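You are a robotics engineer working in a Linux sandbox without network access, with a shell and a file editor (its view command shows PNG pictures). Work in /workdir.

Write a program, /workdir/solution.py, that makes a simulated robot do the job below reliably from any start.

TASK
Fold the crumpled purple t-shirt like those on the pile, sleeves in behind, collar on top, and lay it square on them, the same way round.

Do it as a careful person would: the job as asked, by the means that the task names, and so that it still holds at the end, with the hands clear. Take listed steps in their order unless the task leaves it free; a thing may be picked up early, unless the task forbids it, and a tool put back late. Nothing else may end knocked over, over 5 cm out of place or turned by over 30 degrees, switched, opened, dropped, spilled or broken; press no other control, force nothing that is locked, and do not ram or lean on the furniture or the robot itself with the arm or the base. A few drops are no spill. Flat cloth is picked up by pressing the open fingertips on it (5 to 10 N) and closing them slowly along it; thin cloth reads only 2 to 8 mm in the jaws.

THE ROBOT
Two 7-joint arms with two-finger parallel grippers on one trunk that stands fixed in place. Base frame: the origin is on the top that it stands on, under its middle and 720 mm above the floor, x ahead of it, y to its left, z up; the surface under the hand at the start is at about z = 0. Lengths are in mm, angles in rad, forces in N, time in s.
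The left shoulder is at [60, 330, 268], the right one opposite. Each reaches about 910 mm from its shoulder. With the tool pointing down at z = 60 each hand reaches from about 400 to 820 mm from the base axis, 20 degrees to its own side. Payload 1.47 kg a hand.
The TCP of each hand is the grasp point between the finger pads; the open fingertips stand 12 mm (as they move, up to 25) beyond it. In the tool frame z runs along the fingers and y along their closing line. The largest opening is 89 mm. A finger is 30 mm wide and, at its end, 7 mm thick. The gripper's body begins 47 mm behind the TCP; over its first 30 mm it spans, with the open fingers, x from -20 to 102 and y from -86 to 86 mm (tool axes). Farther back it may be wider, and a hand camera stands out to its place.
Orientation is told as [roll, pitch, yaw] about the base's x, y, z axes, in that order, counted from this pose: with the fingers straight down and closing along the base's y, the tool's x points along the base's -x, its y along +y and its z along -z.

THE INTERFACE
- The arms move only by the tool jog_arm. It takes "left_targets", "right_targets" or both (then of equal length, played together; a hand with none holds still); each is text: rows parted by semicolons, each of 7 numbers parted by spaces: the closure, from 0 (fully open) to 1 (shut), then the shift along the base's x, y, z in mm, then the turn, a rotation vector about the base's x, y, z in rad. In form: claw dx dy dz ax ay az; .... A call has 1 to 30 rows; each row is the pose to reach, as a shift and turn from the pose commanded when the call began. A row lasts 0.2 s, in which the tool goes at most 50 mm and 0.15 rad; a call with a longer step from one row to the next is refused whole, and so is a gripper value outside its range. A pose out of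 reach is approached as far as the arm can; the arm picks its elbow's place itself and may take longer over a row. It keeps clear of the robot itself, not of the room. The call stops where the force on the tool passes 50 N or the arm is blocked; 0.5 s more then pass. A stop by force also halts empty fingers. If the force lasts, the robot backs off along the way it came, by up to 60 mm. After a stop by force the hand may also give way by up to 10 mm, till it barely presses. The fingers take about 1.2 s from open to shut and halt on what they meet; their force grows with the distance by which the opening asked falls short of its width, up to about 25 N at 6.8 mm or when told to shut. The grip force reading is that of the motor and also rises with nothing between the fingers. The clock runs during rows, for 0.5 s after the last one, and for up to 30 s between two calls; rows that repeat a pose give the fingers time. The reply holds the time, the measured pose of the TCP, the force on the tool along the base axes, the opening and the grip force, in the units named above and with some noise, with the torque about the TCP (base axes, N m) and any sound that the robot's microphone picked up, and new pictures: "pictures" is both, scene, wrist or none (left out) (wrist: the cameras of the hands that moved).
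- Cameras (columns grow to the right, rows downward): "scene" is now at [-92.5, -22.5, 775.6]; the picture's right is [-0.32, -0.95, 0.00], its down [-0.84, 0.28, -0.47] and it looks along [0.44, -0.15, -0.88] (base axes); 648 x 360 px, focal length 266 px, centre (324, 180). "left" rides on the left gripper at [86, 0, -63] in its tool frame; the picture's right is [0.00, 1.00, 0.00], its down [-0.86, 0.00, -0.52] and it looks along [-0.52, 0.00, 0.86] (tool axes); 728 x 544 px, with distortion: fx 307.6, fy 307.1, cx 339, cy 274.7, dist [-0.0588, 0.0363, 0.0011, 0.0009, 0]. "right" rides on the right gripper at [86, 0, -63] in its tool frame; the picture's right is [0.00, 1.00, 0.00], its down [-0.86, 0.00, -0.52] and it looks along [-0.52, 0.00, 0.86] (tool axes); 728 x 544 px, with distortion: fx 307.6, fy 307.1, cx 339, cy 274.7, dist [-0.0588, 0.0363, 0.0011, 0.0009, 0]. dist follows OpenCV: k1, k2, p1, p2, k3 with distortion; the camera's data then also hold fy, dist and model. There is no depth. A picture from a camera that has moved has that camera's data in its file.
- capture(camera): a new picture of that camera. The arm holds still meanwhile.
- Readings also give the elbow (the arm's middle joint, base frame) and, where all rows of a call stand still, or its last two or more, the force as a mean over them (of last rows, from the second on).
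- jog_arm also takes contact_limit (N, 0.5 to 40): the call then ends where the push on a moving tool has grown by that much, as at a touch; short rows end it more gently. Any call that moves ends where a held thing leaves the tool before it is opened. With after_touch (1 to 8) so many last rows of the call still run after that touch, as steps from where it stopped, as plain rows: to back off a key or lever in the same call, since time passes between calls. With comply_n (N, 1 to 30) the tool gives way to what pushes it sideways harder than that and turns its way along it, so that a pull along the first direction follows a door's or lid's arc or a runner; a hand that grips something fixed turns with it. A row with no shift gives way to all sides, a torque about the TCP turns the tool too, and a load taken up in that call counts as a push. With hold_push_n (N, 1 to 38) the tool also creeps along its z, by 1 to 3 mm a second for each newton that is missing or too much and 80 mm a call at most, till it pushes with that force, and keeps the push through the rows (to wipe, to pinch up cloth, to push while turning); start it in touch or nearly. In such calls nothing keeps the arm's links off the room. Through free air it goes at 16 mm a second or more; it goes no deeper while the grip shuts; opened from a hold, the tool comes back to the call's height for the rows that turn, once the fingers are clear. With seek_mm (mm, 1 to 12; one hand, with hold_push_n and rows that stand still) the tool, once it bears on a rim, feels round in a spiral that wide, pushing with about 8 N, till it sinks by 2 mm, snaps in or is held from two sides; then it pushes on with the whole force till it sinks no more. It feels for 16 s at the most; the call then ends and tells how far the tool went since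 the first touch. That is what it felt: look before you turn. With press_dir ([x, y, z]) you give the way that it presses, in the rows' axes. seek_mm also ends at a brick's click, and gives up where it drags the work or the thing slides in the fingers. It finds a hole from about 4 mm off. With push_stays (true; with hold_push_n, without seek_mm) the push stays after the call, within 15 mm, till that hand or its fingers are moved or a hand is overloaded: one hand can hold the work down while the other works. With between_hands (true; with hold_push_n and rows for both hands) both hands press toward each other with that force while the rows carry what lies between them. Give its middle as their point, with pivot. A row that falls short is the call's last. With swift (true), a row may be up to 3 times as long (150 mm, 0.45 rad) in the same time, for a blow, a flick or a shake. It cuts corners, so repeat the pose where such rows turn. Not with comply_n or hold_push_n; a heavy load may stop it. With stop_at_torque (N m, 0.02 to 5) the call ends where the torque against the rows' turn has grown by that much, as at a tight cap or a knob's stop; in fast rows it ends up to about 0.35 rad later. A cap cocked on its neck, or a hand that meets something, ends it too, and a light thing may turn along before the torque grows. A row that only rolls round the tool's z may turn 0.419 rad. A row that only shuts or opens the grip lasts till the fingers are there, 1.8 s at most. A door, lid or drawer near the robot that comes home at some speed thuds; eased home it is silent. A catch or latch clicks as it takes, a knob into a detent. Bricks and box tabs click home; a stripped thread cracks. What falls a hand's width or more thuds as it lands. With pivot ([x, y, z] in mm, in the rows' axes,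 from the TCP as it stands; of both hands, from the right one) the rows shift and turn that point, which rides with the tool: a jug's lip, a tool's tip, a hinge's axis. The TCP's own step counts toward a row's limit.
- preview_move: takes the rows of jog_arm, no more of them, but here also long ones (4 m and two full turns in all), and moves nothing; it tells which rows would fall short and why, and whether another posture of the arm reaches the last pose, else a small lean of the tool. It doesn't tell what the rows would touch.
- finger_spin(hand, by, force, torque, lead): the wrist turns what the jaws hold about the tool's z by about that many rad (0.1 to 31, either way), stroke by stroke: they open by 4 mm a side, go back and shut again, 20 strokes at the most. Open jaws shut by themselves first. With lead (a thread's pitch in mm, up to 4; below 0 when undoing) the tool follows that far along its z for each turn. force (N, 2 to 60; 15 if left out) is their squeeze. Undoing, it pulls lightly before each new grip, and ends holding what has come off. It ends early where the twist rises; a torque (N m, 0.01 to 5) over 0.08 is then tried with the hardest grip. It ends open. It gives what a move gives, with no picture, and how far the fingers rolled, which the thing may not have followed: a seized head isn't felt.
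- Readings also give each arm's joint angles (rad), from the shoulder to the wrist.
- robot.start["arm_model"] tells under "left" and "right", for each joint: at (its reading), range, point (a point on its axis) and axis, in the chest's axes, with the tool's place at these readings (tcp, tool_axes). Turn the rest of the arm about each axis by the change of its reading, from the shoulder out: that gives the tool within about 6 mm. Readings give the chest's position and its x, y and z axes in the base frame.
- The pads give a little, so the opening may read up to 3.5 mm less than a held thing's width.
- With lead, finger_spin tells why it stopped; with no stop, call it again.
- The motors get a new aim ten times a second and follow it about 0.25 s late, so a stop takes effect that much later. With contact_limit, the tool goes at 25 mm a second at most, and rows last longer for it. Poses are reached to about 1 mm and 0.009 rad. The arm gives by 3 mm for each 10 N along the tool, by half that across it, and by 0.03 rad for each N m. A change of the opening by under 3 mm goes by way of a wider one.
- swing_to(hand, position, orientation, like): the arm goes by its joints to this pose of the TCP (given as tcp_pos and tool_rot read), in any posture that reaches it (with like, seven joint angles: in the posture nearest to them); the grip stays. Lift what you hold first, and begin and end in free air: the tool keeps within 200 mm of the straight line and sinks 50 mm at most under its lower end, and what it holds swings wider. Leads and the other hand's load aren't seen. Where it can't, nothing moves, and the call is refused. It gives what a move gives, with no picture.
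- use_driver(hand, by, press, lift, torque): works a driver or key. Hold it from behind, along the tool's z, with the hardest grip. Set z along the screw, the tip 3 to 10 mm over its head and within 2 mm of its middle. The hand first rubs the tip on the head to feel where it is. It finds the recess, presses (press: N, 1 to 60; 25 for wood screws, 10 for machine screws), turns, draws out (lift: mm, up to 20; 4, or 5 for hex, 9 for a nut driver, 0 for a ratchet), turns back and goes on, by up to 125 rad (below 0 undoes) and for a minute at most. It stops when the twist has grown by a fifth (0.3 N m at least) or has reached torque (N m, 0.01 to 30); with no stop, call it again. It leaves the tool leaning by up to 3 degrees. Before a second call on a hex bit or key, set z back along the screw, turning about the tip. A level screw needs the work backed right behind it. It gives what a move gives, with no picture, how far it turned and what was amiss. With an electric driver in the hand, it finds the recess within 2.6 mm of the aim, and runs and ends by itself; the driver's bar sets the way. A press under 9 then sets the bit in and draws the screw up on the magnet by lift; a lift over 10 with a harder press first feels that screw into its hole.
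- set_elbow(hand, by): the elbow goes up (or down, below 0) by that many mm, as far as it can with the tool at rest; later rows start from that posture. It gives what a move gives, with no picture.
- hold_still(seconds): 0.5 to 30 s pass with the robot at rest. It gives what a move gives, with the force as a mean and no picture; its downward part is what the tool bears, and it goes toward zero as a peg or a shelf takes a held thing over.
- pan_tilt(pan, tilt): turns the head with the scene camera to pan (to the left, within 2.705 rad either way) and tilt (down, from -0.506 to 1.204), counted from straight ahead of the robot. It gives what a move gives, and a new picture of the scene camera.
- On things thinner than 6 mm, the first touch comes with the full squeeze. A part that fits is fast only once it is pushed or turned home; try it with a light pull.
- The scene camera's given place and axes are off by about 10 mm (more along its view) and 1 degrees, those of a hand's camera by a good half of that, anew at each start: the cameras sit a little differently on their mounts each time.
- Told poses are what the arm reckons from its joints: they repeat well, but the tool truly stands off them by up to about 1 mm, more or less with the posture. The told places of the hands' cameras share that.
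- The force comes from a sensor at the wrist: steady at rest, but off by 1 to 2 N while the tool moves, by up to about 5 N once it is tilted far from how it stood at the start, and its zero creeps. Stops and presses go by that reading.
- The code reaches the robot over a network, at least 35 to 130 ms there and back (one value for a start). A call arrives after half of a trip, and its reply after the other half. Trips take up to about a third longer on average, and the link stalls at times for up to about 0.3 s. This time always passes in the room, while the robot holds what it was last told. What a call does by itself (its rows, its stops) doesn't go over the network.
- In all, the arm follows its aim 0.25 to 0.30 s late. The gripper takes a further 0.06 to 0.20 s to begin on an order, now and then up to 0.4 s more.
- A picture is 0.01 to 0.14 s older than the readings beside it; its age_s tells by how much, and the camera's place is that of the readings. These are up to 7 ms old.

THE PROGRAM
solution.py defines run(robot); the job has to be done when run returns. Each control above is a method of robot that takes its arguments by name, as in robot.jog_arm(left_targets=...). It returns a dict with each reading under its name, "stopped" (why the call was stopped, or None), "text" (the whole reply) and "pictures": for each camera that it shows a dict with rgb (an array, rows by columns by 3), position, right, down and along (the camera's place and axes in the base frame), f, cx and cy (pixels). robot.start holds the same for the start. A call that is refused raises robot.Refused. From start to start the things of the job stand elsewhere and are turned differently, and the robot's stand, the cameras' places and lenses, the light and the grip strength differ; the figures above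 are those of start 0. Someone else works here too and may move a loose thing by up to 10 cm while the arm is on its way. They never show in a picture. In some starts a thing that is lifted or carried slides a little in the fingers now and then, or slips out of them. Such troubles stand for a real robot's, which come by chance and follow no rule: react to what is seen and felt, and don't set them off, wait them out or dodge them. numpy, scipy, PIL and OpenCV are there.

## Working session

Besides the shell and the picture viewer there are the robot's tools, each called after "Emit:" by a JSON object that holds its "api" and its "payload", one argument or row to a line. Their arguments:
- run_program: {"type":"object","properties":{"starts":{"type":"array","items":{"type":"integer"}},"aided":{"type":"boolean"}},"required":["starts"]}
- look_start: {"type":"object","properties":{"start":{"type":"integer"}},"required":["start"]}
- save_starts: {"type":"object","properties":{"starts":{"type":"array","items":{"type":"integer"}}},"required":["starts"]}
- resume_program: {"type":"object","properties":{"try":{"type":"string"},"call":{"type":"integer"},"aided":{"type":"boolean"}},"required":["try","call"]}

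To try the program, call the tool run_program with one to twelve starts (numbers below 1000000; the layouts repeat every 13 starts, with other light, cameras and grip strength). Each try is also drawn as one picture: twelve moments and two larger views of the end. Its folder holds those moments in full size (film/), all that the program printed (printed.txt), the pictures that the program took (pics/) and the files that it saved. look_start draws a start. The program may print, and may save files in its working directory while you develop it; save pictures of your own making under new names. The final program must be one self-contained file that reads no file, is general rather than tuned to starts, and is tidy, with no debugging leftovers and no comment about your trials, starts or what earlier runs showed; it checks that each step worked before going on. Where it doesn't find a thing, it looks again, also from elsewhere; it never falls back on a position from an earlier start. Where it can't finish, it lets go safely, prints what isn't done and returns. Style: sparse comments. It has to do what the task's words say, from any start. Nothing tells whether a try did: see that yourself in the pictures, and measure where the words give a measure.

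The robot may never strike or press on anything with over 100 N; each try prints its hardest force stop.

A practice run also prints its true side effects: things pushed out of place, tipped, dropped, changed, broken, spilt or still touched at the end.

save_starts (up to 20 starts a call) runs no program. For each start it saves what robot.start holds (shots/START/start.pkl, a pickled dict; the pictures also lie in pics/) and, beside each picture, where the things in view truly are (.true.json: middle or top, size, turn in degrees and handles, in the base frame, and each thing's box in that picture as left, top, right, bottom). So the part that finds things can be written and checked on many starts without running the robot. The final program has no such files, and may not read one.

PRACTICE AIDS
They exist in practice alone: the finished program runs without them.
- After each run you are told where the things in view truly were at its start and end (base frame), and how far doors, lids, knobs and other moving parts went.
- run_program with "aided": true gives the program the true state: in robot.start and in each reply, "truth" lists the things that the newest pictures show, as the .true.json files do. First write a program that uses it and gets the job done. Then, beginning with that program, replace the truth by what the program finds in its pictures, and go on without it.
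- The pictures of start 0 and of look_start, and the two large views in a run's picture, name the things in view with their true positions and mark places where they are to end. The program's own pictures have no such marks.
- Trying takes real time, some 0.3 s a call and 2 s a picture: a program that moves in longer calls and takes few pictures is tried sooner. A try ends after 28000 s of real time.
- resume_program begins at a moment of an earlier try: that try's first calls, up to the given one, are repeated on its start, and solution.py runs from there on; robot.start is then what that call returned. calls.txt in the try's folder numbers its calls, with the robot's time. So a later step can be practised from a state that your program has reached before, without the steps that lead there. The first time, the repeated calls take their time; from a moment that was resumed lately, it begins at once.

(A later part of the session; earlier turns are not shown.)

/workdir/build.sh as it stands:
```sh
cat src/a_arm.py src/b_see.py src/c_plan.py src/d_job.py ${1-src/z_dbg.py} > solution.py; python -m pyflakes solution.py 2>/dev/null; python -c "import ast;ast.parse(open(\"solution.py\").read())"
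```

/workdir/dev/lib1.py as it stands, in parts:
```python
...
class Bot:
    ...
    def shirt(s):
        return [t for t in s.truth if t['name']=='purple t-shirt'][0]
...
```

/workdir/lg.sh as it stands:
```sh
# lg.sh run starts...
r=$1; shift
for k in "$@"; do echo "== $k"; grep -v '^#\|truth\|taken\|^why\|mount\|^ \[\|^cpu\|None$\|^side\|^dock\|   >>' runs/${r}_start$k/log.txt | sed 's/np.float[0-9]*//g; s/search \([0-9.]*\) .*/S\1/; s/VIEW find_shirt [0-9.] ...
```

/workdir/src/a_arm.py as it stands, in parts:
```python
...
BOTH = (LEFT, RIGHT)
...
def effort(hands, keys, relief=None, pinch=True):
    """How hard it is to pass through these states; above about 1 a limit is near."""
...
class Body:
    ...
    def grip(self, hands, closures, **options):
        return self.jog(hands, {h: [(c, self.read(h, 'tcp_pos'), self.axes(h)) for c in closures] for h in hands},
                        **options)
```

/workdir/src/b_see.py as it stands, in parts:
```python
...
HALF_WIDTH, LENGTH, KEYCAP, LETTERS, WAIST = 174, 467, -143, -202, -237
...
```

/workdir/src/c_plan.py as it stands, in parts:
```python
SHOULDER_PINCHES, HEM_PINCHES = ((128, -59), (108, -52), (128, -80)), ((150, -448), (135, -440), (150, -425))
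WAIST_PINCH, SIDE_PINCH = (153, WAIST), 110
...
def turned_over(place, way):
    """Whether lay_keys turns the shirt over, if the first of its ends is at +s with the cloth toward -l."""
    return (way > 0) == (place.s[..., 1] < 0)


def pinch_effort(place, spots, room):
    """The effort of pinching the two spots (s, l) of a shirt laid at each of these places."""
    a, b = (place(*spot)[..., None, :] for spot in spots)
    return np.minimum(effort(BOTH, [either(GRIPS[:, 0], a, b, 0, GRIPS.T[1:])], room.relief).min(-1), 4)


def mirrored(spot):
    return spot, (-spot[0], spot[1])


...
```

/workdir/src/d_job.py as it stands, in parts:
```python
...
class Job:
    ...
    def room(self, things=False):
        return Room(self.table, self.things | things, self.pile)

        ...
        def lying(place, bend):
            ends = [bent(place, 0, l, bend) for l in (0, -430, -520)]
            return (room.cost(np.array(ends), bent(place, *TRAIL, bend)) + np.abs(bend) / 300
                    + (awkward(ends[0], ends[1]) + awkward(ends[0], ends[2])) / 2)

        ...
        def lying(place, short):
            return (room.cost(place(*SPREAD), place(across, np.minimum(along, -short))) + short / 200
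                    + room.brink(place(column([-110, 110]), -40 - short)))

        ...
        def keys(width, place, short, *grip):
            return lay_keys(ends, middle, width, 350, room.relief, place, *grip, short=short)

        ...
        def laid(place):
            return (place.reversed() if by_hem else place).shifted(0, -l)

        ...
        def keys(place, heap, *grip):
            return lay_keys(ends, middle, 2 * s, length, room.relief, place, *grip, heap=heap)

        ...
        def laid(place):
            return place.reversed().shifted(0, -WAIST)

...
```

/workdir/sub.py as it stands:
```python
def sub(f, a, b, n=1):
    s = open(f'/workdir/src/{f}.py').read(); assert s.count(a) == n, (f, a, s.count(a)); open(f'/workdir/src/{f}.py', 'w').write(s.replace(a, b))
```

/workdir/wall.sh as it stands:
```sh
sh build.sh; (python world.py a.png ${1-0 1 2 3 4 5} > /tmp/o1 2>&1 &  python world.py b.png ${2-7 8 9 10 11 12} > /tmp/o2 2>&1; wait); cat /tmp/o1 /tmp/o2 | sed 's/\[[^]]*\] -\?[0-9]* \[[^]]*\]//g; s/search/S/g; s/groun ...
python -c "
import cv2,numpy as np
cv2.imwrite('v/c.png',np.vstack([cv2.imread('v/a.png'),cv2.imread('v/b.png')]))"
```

View /workdir/v/c.png

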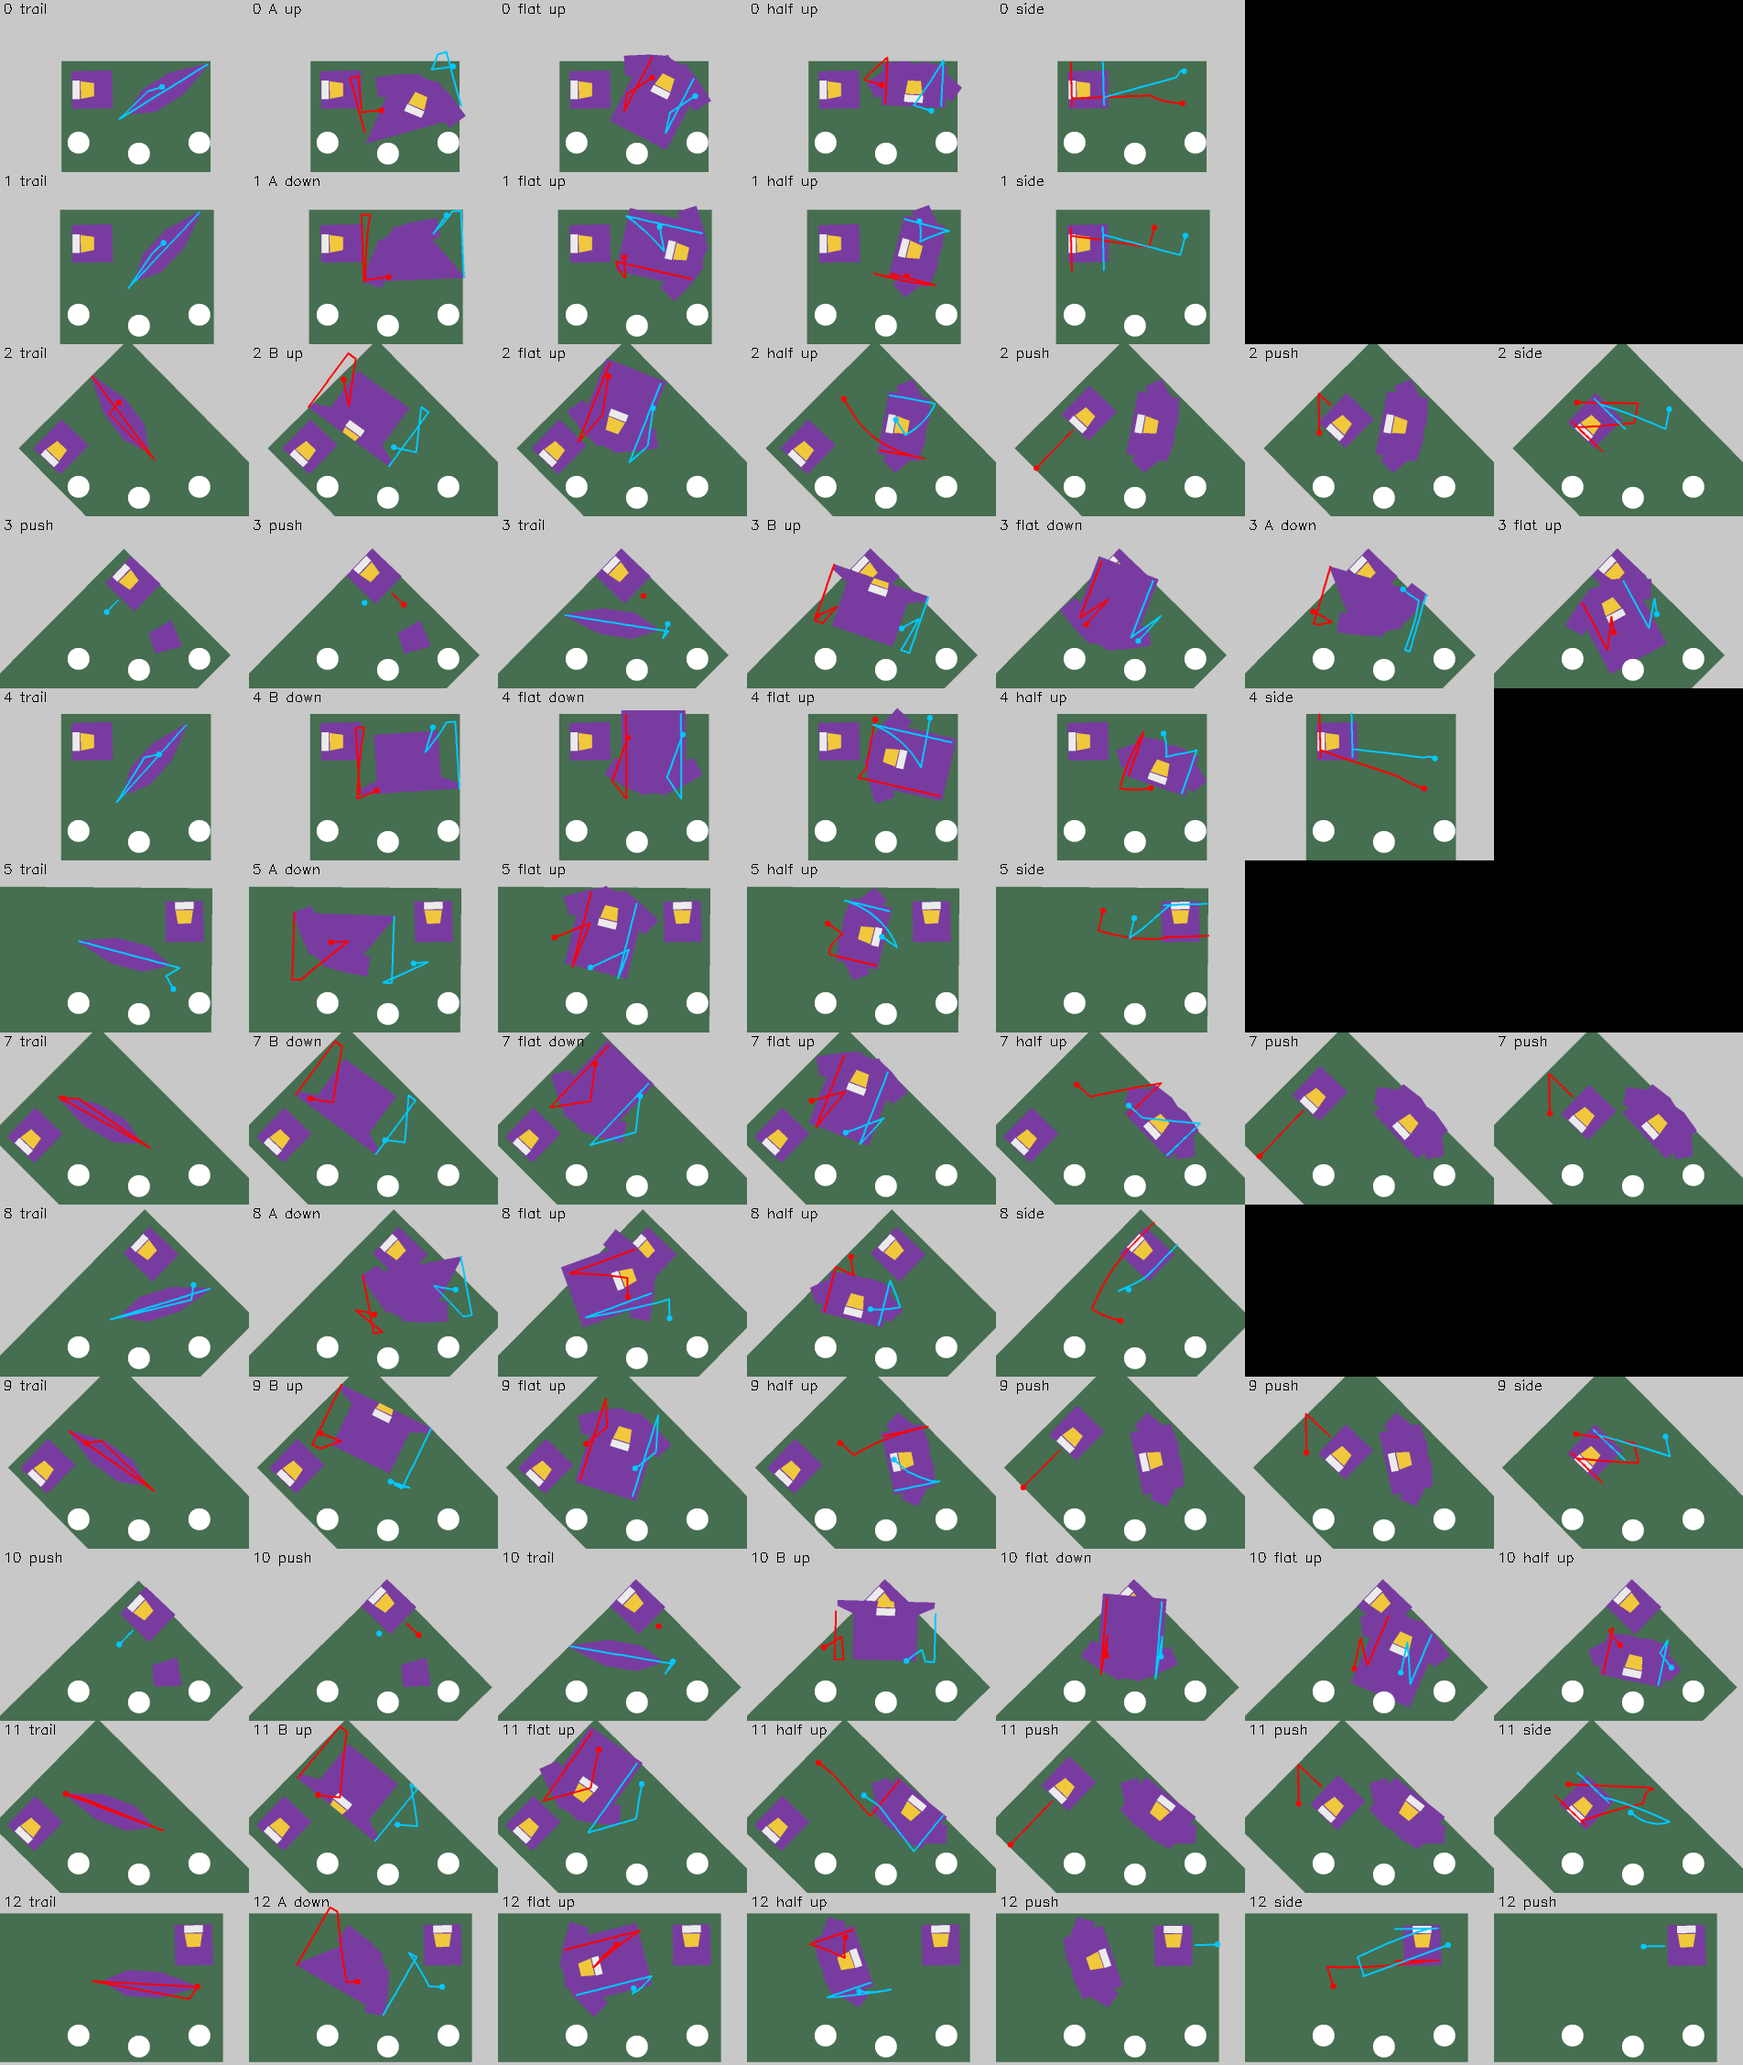

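```bash
cd /workdir && python - <<'E'
from sub import sub
sub('d_job','''            return (lying(place, heap) + 1.5 * effort(BOTH, keys(place, heap, *grip), room.relief)
                    + pinch_effort(laid(place), mirrored(WAIST_PINCH), room)
                    + 4 * np.where(turned_over(place, grip[0]), face_up, 1 - face_up))
''','''            down = np.where(turned_over(place, grip[0]), face_up, 1 - face_up)
            fold, again = (pinch_effort(laid(place), mirrored(p), room) for p in (WAIST_PINCH, other_end))
            return (lying(place, heap) + 1.5 * effort(BOTH, keys(place, heap, *grip), room.relief)
                    + (1 - down) * fold + down * (3.5 + again + heap / 40))
''')
sub('d_job','''        length, middle = -l if by_hem else LENGTH + l, shirt(0, WAIST)
''','''        length, other_end = (-l, SHOULDER_PINCHES[0]) if by_hem else (LENGTH + l, HEM_PINCHES[0])
        middle = shirt(0, WAIST)
''')
E
R=2 sh wall.sh "3 0" "10 6" | cut -c1-700
```

```text
3 real 9 sim 285 dock ((1.5887895), [(0, (-60.0)), (1, (-60.0))]) | make_room | S 0.91 g 0.01  | S 0.68 g 0.19  | trail | S 3.02 g 0.03  | why | why 3:strain1=0.5(q7 1.7) 4:strain1=0.5(q7 1.7) | spread | S 5.36 g 0.03  | why 0:strain1=0.6(q7 0.0) | flatten | S 3.50 g 1.13  | why | why 0:clash=0.9 1:clash=0.7 1:strain0=0.6(q7 1.5) 2:clash=0.8 3:clash=0.6 4:clash=0.6 6:clash=0.7 | fold_half |  | fold_sides 
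0 real 11 sim 220 dock ((0.7582473044713605), []) | S 0.44 g 0.11  | S 0.26 g 0.09  | trail | dock ((0.7582473044713605), []) | S 1.29 g 0.14  | spread | dock ((0.7582473044713605), []) | S 1.25 g 0.04  | flatten | dock ((0.7582473044713605), []) | S 0.54 g 0.15  | fold_half | dock ((0.7582473044713605), []) |  | fold_sides 
10 real 11 sim 322 dock ((1.8575172), [(0, (-75.0)), (1, (-60.0))]) | make_room | S 1.86 g 0.06  | S 0.92 g 0.19  | trail | S 3.52 g 0.05  | why | why | spread | S 4.70 g 0.02  | why | flatten | S 2.86 g 0.04  | why | flatten | S 2.70 g 0.50  | why | why 0:clash=0.9 1:clash=0.6 1:strain0=0.5(q7 1.5) 2:clash=0.7 6:clash=0.8 | fold_half |  | fold_sides 
6 real 11 sim 214 dock ((0.7493479307463711), []) | S 0.43 g 0.10  | S 0.25 g 0.10  | trail | dock ((0.7493479307463711), []) | S 1.24 g 0.12  | spread | dock ((0.7493479307463711), []) | S 2.54 g 0.05  | why 0:strain0=0.6(q7 0.4) 3:strain1=0.6(q7 2.6) 4:strain1=0.6(q7 2.6) | flatten | dock ((0.7493479307463711), []) | S 1.00 g 0.16  | fold_half | dock ((0.7493479307463711), []) |  | fold_sides 
```

Emit:
{"api": "run_program", "payload": {
  "starts": [26,32,29,42,36,49,31,34,37,155,22,27],
  "aided": true
}}

```text
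start 26: the program ran to its end; ended at 368 s after 159 calls; force stops 0; side effects: none; picture: runs/020_start26/film.png
truly, at the start (base frame, mm): purple t-shirt middle [333.0, -56.0, 24.0], its own corners (two of the hem, then the upper outer ends) [[333.0, 13.0, 1.0], [332.0, -13.0, 2.0], [282.0, -81.0, 1.0], [453.0, 0.0, 1.0]], the middle of its top edge [374.0, -110.0, 2.0], 20% lying open; folded purple t-shirt middle [349.0, 256.0, 31.0], turned -179.0 degrees; folded purple t-shirt middle [352.0, 258.0, 10.0], turned 179.0 degrees
truly, at the end (base frame, mm): purple t-shirt middle [346.0, 263.0, 52.0], its own corners (two of the hem, then the upper outer ends) [[378.0, 144.0, 43.0], [301.0, 192.0, 48.0], [370.0, 220.0, 52.0], [331.0, 265.0, 48.0]], the middle of its top edge [352.0, 137.0, 50.0], 30% lying open; folded purple t-shirt middle [349.0, 256.0, 31.0], turned -179.0 degrees; folded purple t-shirt middle [352.0, 258.0, 10.0], turned 179.0 degrees

start 32: the program ran to its end; ended at 292 s after 127 calls; force stops 0; side effects: none; picture: runs/020_start32/film.png
truly, at the start (base frame, mm): purple t-shirt middle [323.0, -51.0, 24.0], its own corners (two of the hem, then the upper outer ends) [[315.0, 18.0, 1.0], [317.0, -8.0, 2.0], [276.0, -82.0, 1.0], [435.0, 20.0, 1.0]], the middle of its top edge [371.0, -99.0, 2.0], 21% lying open; folded purple t-shirt middle [349.0, 256.0, 31.0], turned -179.0 degrees; folded purple t-shirt middle [352.0, 258.0, 10.0], turned 179.0 degrees
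truly, at the end (base frame, mm): purple t-shirt middle [339.0, 261.0, 54.0], its own corners (two of the hem, then the upper outer ends) [[360.0, 149.0, 43.0], [248.0, 181.0, 42.0], [351.0, 242.0, 56.0], [334.0, 245.0, 43.0]], the middle of its top edge [348.0, 144.0, 52.0], 30% lying open

start 29: the program ran to its end; ended at 647 s after 293 calls; force stops 0; side effects: none; picture: runs/020_start29/film.png
truly, at the start (base frame, mm): purple t-shirt middle [162.0, -144.0, 24.0], its own corners (two of the hem, then the upper outer ends) [[209.0, -94.0, 1.0], [191.0, -112.0, 2.0], [108.0, -128.0, 1.0], [287.0, -185.0, 1.0]], the middle of its top edge [155.0, -211.0, 2.0], 21% lying open; folded purple t-shirt middle [427.0, 75.0, 31.0], turned 136.0 degrees; folded purple t-shirt middle [432.0, 75.0, 10.0], turned 134.0 degrees
truly, at the end (base frame, mm): purple t-shirt middle [344.0, 81.0, 23.0], its own corners (two of the hem, then the upper outer ends) [[202.0, -20.0, 5.0], [364.0, -171.0, 2.0], [202.0, 35.0, 1.0], [388.0, 297.0, 11.0]], the middle of its top edge [389.0, 220.0, 2.0], 44% lying open

start 42: the program ran to its end; ended at 608 s after 279 calls; force stops 0; side effects: none; picture: runs/020_start42/film.png
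truly, at the start (base frame, mm): purple t-shirt middle [162.0, -144.0, 24.0], its own corners (two of the hem, then the upper outer ends) [[209.0, -94.0, 1.0], [191.0, -112.0, 2.0], [108.0, -128.0, 1.0], [287.0, -185.0, 1.0]], the middle of its top edge [155.0, -211.0, 2.0], 21% lying open; folded purple t-shirt middle [427.0, 75.0, 31.0], turned 136.0 degrees; folded purple t-shirt middle [432.0, 75.0, 10.0], turned 134.0 degrees
truly, at the end (base frame, mm): purple t-shirt middle [448.0, 78.0, 53.0], its own corners (two of the hem, then the upper outer ends) [[395.0, -19.0, 49.0], [330.0, 49.0, 43.0], [445.0, 53.0, 42.0], [396.0, 65.0, 48.0]], the middle of its top edge [358.0, -1.0, 47.0], 29% lying open

start 36: the program ran to its end; ended at 747 s after 316 calls; force stops 0; side effects: none; picture: runs/020_start36/film.png
truly, at the start (base frame, mm): purple t-shirt middle [144.0, -153.0, 24.0], its own corners (two of the hem, then the upper outer ends) [[201.0, -115.0, 1.0], [180.0, -128.0, 2.0], [95.0, -126.0, 1.0], [258.0, -221.0, 1.0]], the middle of its top edge [123.0, -218.0, 2.0], 21% lying open; folded purple t-shirt middle [427.0, 5.0, 31.0], turned 136.0 degrees; folded purple t-shirt middle [432.0, 4.0, 10.0], turned 134.0 degrees
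truly, at the end (base frame, mm): purple t-shirt middle [324.0, -10.0, 18.0], its own corners (two of the hem, then the upper outer ends) [[453.0, 164.0, 19.0], [335.0, 216.0, 2.0], [175.0, -3.0, 5.0], [338.0, -175.0, 14.0]], the middle of its top edge [299.0, -197.0, 2.0], 53% lying open

start 49: the program ran to its end; ended at 366 s after 174 calls; force stops 0; side effects: none; picture: runs/020_start49/film.png
truly, at the start (base frame, mm): purple t-shirt middle [144.0, -153.0, 24.0], its own corners (two of the hem, then the upper outer ends) [[201.0, -115.0, 1.0], [180.0, -128.0, 2.0], [95.0, -126.0, 1.0], [258.0, -221.0, 1.0]], the middle of its top edge [123.0, -218.0, 2.0], 21% lying open; folded purple t-shirt middle [427.0, 5.0, 31.0], turned 136.0 degrees; folded purple t-shirt middle [432.0, 4.0, 10.0], turned 134.0 degrees
truly, at the end (base frame, mm): purple t-shirt middle [440.0, 1.0, 53.0], its own corners (two of the hem, then the upper outer ends) [[388.0, -49.0, 46.0], [320.0, -50.0, 43.0], [447.0, 5.0, 43.0], [408.0, -17.0, 44.0]], the middle of its top edge [351.0, -80.0, 52.0], 30% lying open

start 31: the program ran to its end; ended at 298 s after 128 calls; force stops 0; side effects: none; picture: runs/020_start31/film.png
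truly, at the start (base frame, mm): purple t-shirt middle [198.0, -144.0, 24.0], its own corners (two of the hem, then the upper outer ends) [[266.0, -131.0, 1.0], [240.0, -135.0, 2.0], [164.0, -99.0, 1.0], [276.0, -250.0, 1.0]], the middle of its top edge [153.0, -194.0, 2.0], 21% lying open; folded purple t-shirt middle [505.0, -249.0, 31.0], turned 91.0 degrees; folded purple t-shirt middle [508.0, -253.0, 10.0], turned 89.0 degrees
truly, at the end (base frame, mm): purple t-shirt middle [512.0, -251.0, 54.0], its own corners (two of the hem, then the upper outer ends) [[420.0, -273.0, 43.0], [421.0, -229.0, 43.0], [530.0, -256.0, 43.0], [448.0, -242.0, 56.0]], the middle of its top edge [390.0, -222.0, 47.0], 28% lying open; folded purple t-shirt middle [505.0, -249.0, 31.0], turned 91.0 degrees; folded purple t-shirt middle [508.0, -253.0, 10.0], turned 89.0 degrees

start 34: the program ran to its end; ended at 684 s after 282 calls; force stops 0; side effects: none; picture: runs/020_start34/film.png
truly, at the start (base frame, mm): purple t-shirt middle [308.0, -290.0, 24.0], its own corners (two of the hem, then the upper outer ends) [[345.0, -232.0, 1.0], [330.0, -253.0, 2.0], [252.0, -284.0, 1.0], [439.0, -306.0, 1.0]], the middle of its top edge [314.0, -357.0, 2.0], 20% lying open; folded purple t-shirt middle [569.0, -66.0, 31.0], turned 136.0 degrees; folded purple t-shirt middle [573.0, -67.0, 10.0], turned 134.0 degrees
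truly, at the end (base frame, mm): purple t-shirt middle [435.0, -117.0, 20.0], its own corners (two of the hem, then the upper outer ends) [[546.0, -326.0, -72.0], [284.0, -285.0, 13.0], [283.0, 67.0, 8.0], [446.0, -196.0, 6.0]], the middle of its top edge [448.0, 69.0, 10.0], 54% lying open

start 37: the program ran to its end; ended at 617 s after 275 calls; force stops 0; side effects: none; picture: runs/020_start37/film.png
truly, at the start (base frame, mm): purple t-shirt middle [425.0, 311.0, 24.0], its own corners (two of the hem, then the upper outer ends) [[370.0, 353.0, 1.0], [390.0, 337.0, 2.0], [414.0, 256.0, 1.0], [452.0, 441.0, 1.0]], the middle of its top edge [492.0, 312.0, 2.0], 21% lying open; folded purple t-shirt middle [278.0, 569.0, 31.0], turned -134.0 degrees
truly, at the end (base frame, mm): purple t-shirt middle [273.0, 572.0, 53.0], its own corners (two of the hem, then the upper outer ends) [[347.0, 534.0, 45.0], [268.0, 466.0, 47.0], [305.0, 572.0, 51.0], [294.0, 517.0, 43.0]], the middle of its top edge [362.0, 485.0, 41.0], 30% lying open; folded purple t-shirt middle [274.0, 568.0, 31.0], turned -129.0 degrees; folded purple t-shirt middle [283.0, 561.0, 10.0], turned -131.0 degrees

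start 155: the program ran to its end; ended at 624 s after 269 calls; force stops 0; side effects: none; picture: runs/020_start155/film.png
truly, at the start (base frame, mm): purple t-shirt middle [249.0, -276.0, 24.0], its own corners (two of the hem, then the upper outer ends) [[307.0, -238.0, 1.0], [285.0, -251.0, 2.0], [200.0, -247.0, 1.0], [362.0, -344.0, 1.0]], the middle of its top edge [227.0, -339.0, 2.0], 21% lying open; folded purple t-shirt middle [555.0, -299.0, 31.0], turned 91.0 degrees; folded purple t-shirt middle [558.0, -303.0, 10.0], turned 89.0 degrees
truly, at the end (base frame, mm): purple t-shirt middle [567.0, -293.0, 54.0], its own corners (two of the hem, then the upper outer ends) [[483.0, -321.0, 45.0], [479.0, -255.0, 43.0], [567.0, -315.0, 42.0], [519.0, -285.0, 55.0]], the middle of its top edge [437.0, -273.0, 41.0], 30% lying open; folded purple t-shirt middle [559.0, -291.0, 31.0], turned 90.0 degrees; folded purple t-shirt middle [562.0, -288.0, 10.0], turned 88.0 degrees

start 22: the program ran to its end; ended at 303 s after 143 calls; force stops 0; side effects: none; picture: runs/020_start22/film.png
truly, at the start (base frame, mm): purple t-shirt middle [494.0, 196.0, 24.0], its own corners (two of the hem, then the upper outer ends) [[428.0, 216.0, 1.0], [452.0, 207.0, 2.0], [504.0, 140.0, 1.0], [474.0, 327.0, 1.0]], the middle of its top edge [557.0, 220.0, 2.0], 21% lying open; folded purple t-shirt middle [349.0, 498.0, 31.0], turned -134.0 degrees; folded purple t-shirt middle [349.0, 503.0, 10.0], turned -136.0 degrees
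truly, at the end (base frame, mm): purple t-shirt middle [352.0, 500.0, 53.0], its own corners (two of the hem, then the upper outer ends) [[469.0, 449.0, 43.0], [413.0, 424.0, 43.0], [363.0, 490.0, 42.0], [342.0, 459.0, 59.0]], the middle of its top edge [435.0, 408.0, 45.0], 29% lying open; folded purple t-shirt middle [349.0, 492.0, 31.0], turned -136.0 degrees; folded purple t-shirt middle [350.0, 486.0, 10.0], turned -137.0 degrees

start 27: the program ran to its end; ended at 270 s after 126 calls; force stops 0; side effects: none; picture: runs/020_start27/film.png
truly, at the start (base frame, mm): purple t-shirt middle [394.0, -85.0, 24.0], its own corners (two of the hem, then the upper outer ends) [[364.0, -22.0, 1.0], [374.0, -46.0, 2.0], [359.0, -129.0, 1.0], [477.0, 18.0, 1.0]], the middle of its top edge [454.0, -115.0, 2.0], 20% lying open; folded purple t-shirt middle [449.0, 256.0, 31.0], turned -179.0 degrees; folded purple t-shirt middle [452.0, 259.0, 10.0], turned 179.0 degrees
truly, at the end (base frame, mm): purple t-shirt middle [442.0, 256.0, 53.0], its own corners (two of the hem, then the upper outer ends) [[435.0, 156.0, 43.0], [374.0, 148.0, 46.0], [468.0, 240.0, 52.0], [431.0, 225.0, 43.0]], the middle of its top edge [438.0, 140.0, 49.0], 28% lying open; folded purple t-shirt middle [449.0, 256.0, 31.0], turned -179.0 degrees; folded purple t-shirt middle [452.0, 259.0, 10.0], turned 179.0 degrees
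```

```bash
cd /workdir; sh lg.sh 020 29 42 36 34 37 155 26 | cut -c1-330; python rounds.py v/a.png 020 29,36; python rounds.py v/b.png 020 34,42
```

```text
== 29
|V 52.5 1|MAKE_ROOM
V 93.1 1|S1.17|S0.71|TRAIL
V 137.8 1|half -202.46 3.13 2.99 -258.44 200.46 -258.44 252.07|face 0.11 [0. 0.] [0.47]|shoulders [357. 130.] -13|S2.91|FLATTEN
V 178.3 1|face 0.02 [0. 0.] [0.]|face 0.34 [-87.55 169.8 ] [0.22]|S2.52|SPREAD
V 217.2 2|face 0.01 [0. 0.] [0.]|face 0.52 [-173.23  174.26] [0.]|S3.20|FOLD_HALF
V 255.3 1|half -276.64 6.01 3.36 -192.34 179.89 -236.25 207.64|face 0.29 [-186.21  172.46] [0.31]|shoulders [388. -85.] -17|S2.87|SPREAD
V 296.0 2|face 0.88 [-170.48  176.22] [0.]|S3.51|FOLD_HALF
V 334.2 1|half -262.62 5.48 1.96 -183.86 181.69 -233.48 244.19|face 0.20 [-178.79  186.08] [0.31]|S0.39|S0.48|TRAIL
V 370.8 1|S2.88|SPREAD
V 405.8 1|shoulders [310. 112.] 145|S3.51|FLATTEN
V 444.4 1|half -364.49 20.60 48.69 -96.66 135.71 -167.08 163.32|face 0.16 [-145.17  140.1 ] [0.1]|S2.61|SPREAD
V 488.2 1|face 0.12 [-84.52 167.71] [0.14]|S0.17|S0.70|TRAIL
V 521.1 1|half -230.13 -72.30 6.40 -151.26 284.60 -157.75 323.60|face 0.17 [-42.52 123.43] [0.37]|S3.12|SPREAD
V 557.4 1|face 0.07 [0. 0.] [0.]|S2.72|SPREAD|Not done: the shirt is not folded|

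== 42
|V 52.6 1|MAKE_ROOM
V 91.0 1|S1.20|S0.88|TRAIL
V 138.3 1|face 0.00 [0. 0.] [0.]|S3.20|SPREAD
V 175.0 1|S3.07|SPREAD
V 208.3 1|face 0.0 [0. 0.] [0.04]|shoulders [250. -88.] -150|S3.55|FLATTEN
V 245.5 1|half -374.62 56.37 32.03 0.0 41.08 -303.67 137.85|face 0.04 [0. 0.] [0.]|S0.28|S0.69|TRAIL
V 284.3 1|S2.87|SPREAD
V 321.9 2|face 0.00 [0. 0.] [0.]|hem [601.  -5.] -15|S10.00|S3.95|SPREAD
V 359.3 1|shoulders [275. -92.] -152|S0.40|S0.51|TRAIL
V 392.9 1|half -283.35 -51.62 14.36 -259.23 230.47 -296.90 230.47|face 0.33 [-180.23  108.67] [0.14]|S3.06|SPREAD
V 430.1 1|face 0.00 [0. 0.] [0.]|face 0.44 [-178.82    0.  ] [0.]|shoulders [319. 224.] 122|S2.31|FLATTEN
V 471.2 1|half -255.92 -6.26 67.00 -175.39 161.91 -207.88 211.80|face 0.69 [-175.06  163.76] [0.]|S3.51|FOLD_HALF
V 511.6 1|half -241.55 4.48 3.98 -188.94 166.56 -222.25 212.31|FOLD_SIDES|inspect [-118.92 -125.08] [111.33 121.95] [[0.04, 0.03, 0.33], [0.46, 0.19, 0.07], [0.17, 0.28, 0.07], [0.14, 0.37, 0.16]] [(0.23)]|inspect [-113.14 -120.21] [114.55 124.45] [[0.14, 0.1, 0.37], [0.21, 0.21, 0.12], [0.03, 0.05, 0.15], [0.27, 0.31, 0.14]] [(

== 36
|V 59.7 1|MAKE_ROOM
V 106.3 1|S2.43|S1.06|TRAIL
V 146.5 1|face 0.47 [-164.46  179.26] [0.24]|S4.68|SPREAD
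V 196.9 2|half -161.79 0.10 133.60 -152.00 159.06 -157.98 217.16|face 0.09 [-120.81  177.29] [0.]|shoulders [ 233. -109.] -165|S2.98|FLATTEN
V 243.4 2|half -272.34 -10.10 66.95 -158.29 162.67 -181.76 260.42|face 0.42 [-153.69  171.18] [0.]|S4.40|FOLD_HALF
V 278.6 1|half -240.45 10.03 8.71 -173.21 184.59 -185.94 217.94|face 0.15 [0. 0.] [0.22]|shoulders [ 99. -21.] -167|S2.94|FLATTEN
V 328.5 2|half -257.12 0.48 8.41 -170.32 196.85 -191.33 235.02|face 0.00 [0. 0.] [0.]|face 0.17 [-126.65  185.06] [0.24]|shoulders [61.  4.] -167|S3.40|FLATTEN
V 385.4 2|half -258.23 -3.30 8.20 -172.43 191.25 -201.71 228.87|face 0.00 [0. 0.] [0.]|face 0.17 [-147.47  184.95] [0.29]|S3.30|SPREAD
V 430.1 1|face 0.00 [0. 0.] [0.]|S0.64|S0.49|TRAIL
V 469.8 1|half -177.91 22.04 14.86 -239.23 198.40 -262.16 247.97|face 0.00 [0. 0.] [0.]|S4.89|SPREAD
V 514.8 1|S3.37|SPREAD
V 560.8 1|S0.75|S0.49|TRAIL
V 605.5 1|face 0.01 [0. 0.] [0.]|S4.78|SPREAD
V 646.1 1|S3.79|SPREAD|Not done: the shirt is not folded|

== 34
|V 45.2 1|S0.46|S0.18|TRAIL
V 81.4 1|S2.24|SPREAD
V 124.4 1|half -249.27 7.08 41.53 -158.01 191.05 -174.94 253.91|face 0.47 [  0.   168.83] [0.]|shoulders [ 307. -324.] -129|S1.53|FLATTEN
V 165.7 1|half -272.40 -3.82 151.64 -204.77 171.31 -226.44 208.65|face 0.52 [-204.82  171.35] [0.]|S1.45|FOLD_HALF
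V 204.1 1|half -248.59 7.61 2.76 -178.28 189.77 -208.48 221.32|FOLD_SIDES|inspect [-109.03 -173.33] [ 96.77 125.09] [[0.17, 0.44, 0.48], [0.04, 0.55, 0.15], [2.18, 1.59, -0.01], [0.47, 0.07, 0.09]] [(0.43)]|the shirt does not lie neatly on the pile|S0.28|S0.23|TRAIL
V 288.2 1|S2.25|SPREAD
V 322.7 1|S0.25|S0.16|TRAIL
V 357.5 1|face 0.00 [0. 0.] [0.04]|S2.07|SPREAD
V 393.7 1|shoulders [290. -20.] 147|S2.34|FLATTEN
V 446.0 2|half -328.08 40.67 40.65 -293.09 82.46 -373.65 158.85|face 0.40 [-165.97  151.54] [0.]|S1.11|FOLD_HALF
V 487.1 1|half -265.12 -2.02 5.73 -161.33 171.50 -196.28 215.91|FOLD_SIDES|inspect [-113.66 -165.72] [ 95.69 118.54] [[0.1, 0.47, 0.27], [0.24, 0.73, 0.37], [1.86, 1.15, 0.03], [0.51, 0.05, 0.14]] [(0.49)]|the shirt does not lie neatly on the pile|S0.28|S0.23|TRAIL
V 573.8 1|S1.91|SPREAD
V 613.8 1|S0.24|S0.11|TRAIL
V 647.3 1|S2.12|SPREAD|Not done: the shirt is not folded|

== 37
|V 43.7 1|S0.10|TRAIL
V 79.6 1|S0.55|SPREAD
V 119.5 1|shoulders [551. 265.] 105|S0.17|FLATTEN
V 171.8 2|half -216.92 53.90 1.98 -188.04 243.81 -194.78 276.28|face 0.06 [  0.   230.66] [0.55]|S0.28|SPREAD
V 210.7 1|half -213.18 57.94 4.76 -177.72 358.13 -178.10 358.51|face 0.13 [0. 0.] [0.06]|face -5.19e-07 [  0.   230.89] [0.45]|shoulders [547. 359.] 15|S0.49|FLATTEN
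V 250.7 1|half -424.22 24.02 179.51 -27.06 226.70 -198.94 296.30|face 0.45 [-91.92 181.02] [0.1]|S0.16|S0.28|TRAIL
V 288.4 1|S0.58|SPREAD
V 331.4 1|half -232.52 71.15 7.50 -205.72 362.08 -207.41 362.08|face 0.44 [-37.12 182.86] [0.33]|shoulders [588. 341.] 11|S0.64|FLATTEN
V 367.2 1|half -448.44 -1.95 5.59 -111.93 229.80 -208.28 229.80|face 0.45 [-140.67  164.96] [0.]|hem [622. -22.] -56|S0.38|FLATTEN
V 412.8 2|half -477.43 2.15 2.24 -156.26 189.87 -198.36 244.82|face 0.78 [-162.15  178.49] [0.]|S2.09|FOLD_HALF
V 453.0 1|half -247.73 1.08 4.10 -177.16 181.95 -210.71 229.23|FOLD_SIDES|inspect [-109.89 -130.29] [111.94 123.21] [[0.09, 0.14, 0.33], [0.08, 0.01, 0.05], [0.39, 0.22, 0.18], [0.16, 0.01, 0.08]] [(0.39)]|inspect [-113.41 -122.89] [113.97 125.55] [[0.19, 0.34, 0.33], [0.23, 0.19, 0.07], [0.08, 0.07, 0.24], [0.25, 0.26, 0.06]] [

== 155
|V 39.1 1|S0.48|S0.59|TRAIL
V 86.9 1|S1.07|SPREAD
V 129.3 1|shoulders [388. -21.] -88|S0.47|FLATTEN
V 171.0 1|half -412.35 36.92 56.00 0.0 210.95 -175.75 309.55|face 0.05 [0. 0.] [0.04]|face 0.44 [-135.73  182.11] [0.06]|S0.95|SPREAD
V 214.2 1|half -250.22 65.36 17.25 -166.34 355.42 -166.34 356.96|face 0.44 [-57.97 178.29] [0.31]|S0.30|S0.25|TRAIL
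V 253.1 1|S1.04|SPREAD
V 298.3 1|S0.35|SPREAD
V 340.3 1|half -279.98 44.04 2.84e-14 -224.21 297.78 -224.21 299.78|face 0.00 [  0.   239.48] [0.]|face 0.45 [-107.45  165.5 ] [0.08]|S0.18|TRAIL
V 376.3 1|half -286.81 -84.30 6.16 -217.53 287.26 -218.81 300.10|face 0.17 [-119.85  126.1 ] [0.33]|S0.18|SPREAD
V 425.1 2|half -250.83 47.35 2.73 -224.16 314.74 -224.16 314.74|face 0.45 [-54.4  174.15] [0.31]|S0.55|SPREAD
V 470.9 1|half -467.35 -73.63 1.98 -138.45 195.89 -263.60 263.83|face 0.75 [-171.74  170.73] [0.]|S0.65|FOLD_HALF
V 512.2 1|half -247.82 6.44 0.89 -179.75 173.25 -235.35 215.05|FOLD_SIDES|inspect [-112.3  -128.66] [114.67 129.98] [[0.37, 0.2, 0.34], [0.18, 0.28, 0.07], [0.32, 0.46, 0.46], [0.28, 0.19, 0.14]] [(0.40)]|inspect [-112.04 -128.56] [110.84 128.92] [[0.33, 0.18, 0.46], [0.17, 0.04, 0.11], [0.32, 0.62, 0.64], [0.12, 0.11, 0.13]] [(

== 26
|V 50.9 1|S0.67|S0.20|TRAIL
V 82.2 1|S1.63|SPREAD
V 122.5 1|face 3.22e-07 [0. 0.] [0.08]|hem [   7. -169.] -165|S1.36|FLATTEN
V 162.3 1|half -461.81 -76.22 0.69 -167.89 178.53 -204.37 194.58|face 0.81 [-172.55  168.59] [0.]|S0.87|FOLD_HALF
V 199.9 1|half -232.40 20.44 1.42 -182.67 221.23 -216.85 254.11|face 0.07 [0. 0.] [0.45]|S1.91|SPREAD
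V 247.7 3|face 0.87 [-170.62  180.28] [0.]|S0.74|FOLD_HALF
V 286.4 1|half -244.12 12.23 1.60 -176.69 183.97 -225.11 224.09|   !! refused swing_to it found no way there; nothing moved {'position': [211.51, -250.9, 194.31], 'orientation': [-0.0, 0.24, 3.08], 'like': [1.39, 0.42, 0.0, 1.61, -0.26, 1.07, 1.45]}|FOLD_SIDES|inspect [-112.36 -128.62] [110.48 126.86] [[0.24, 0.07, 0.4], [0.18, 

28
27
```

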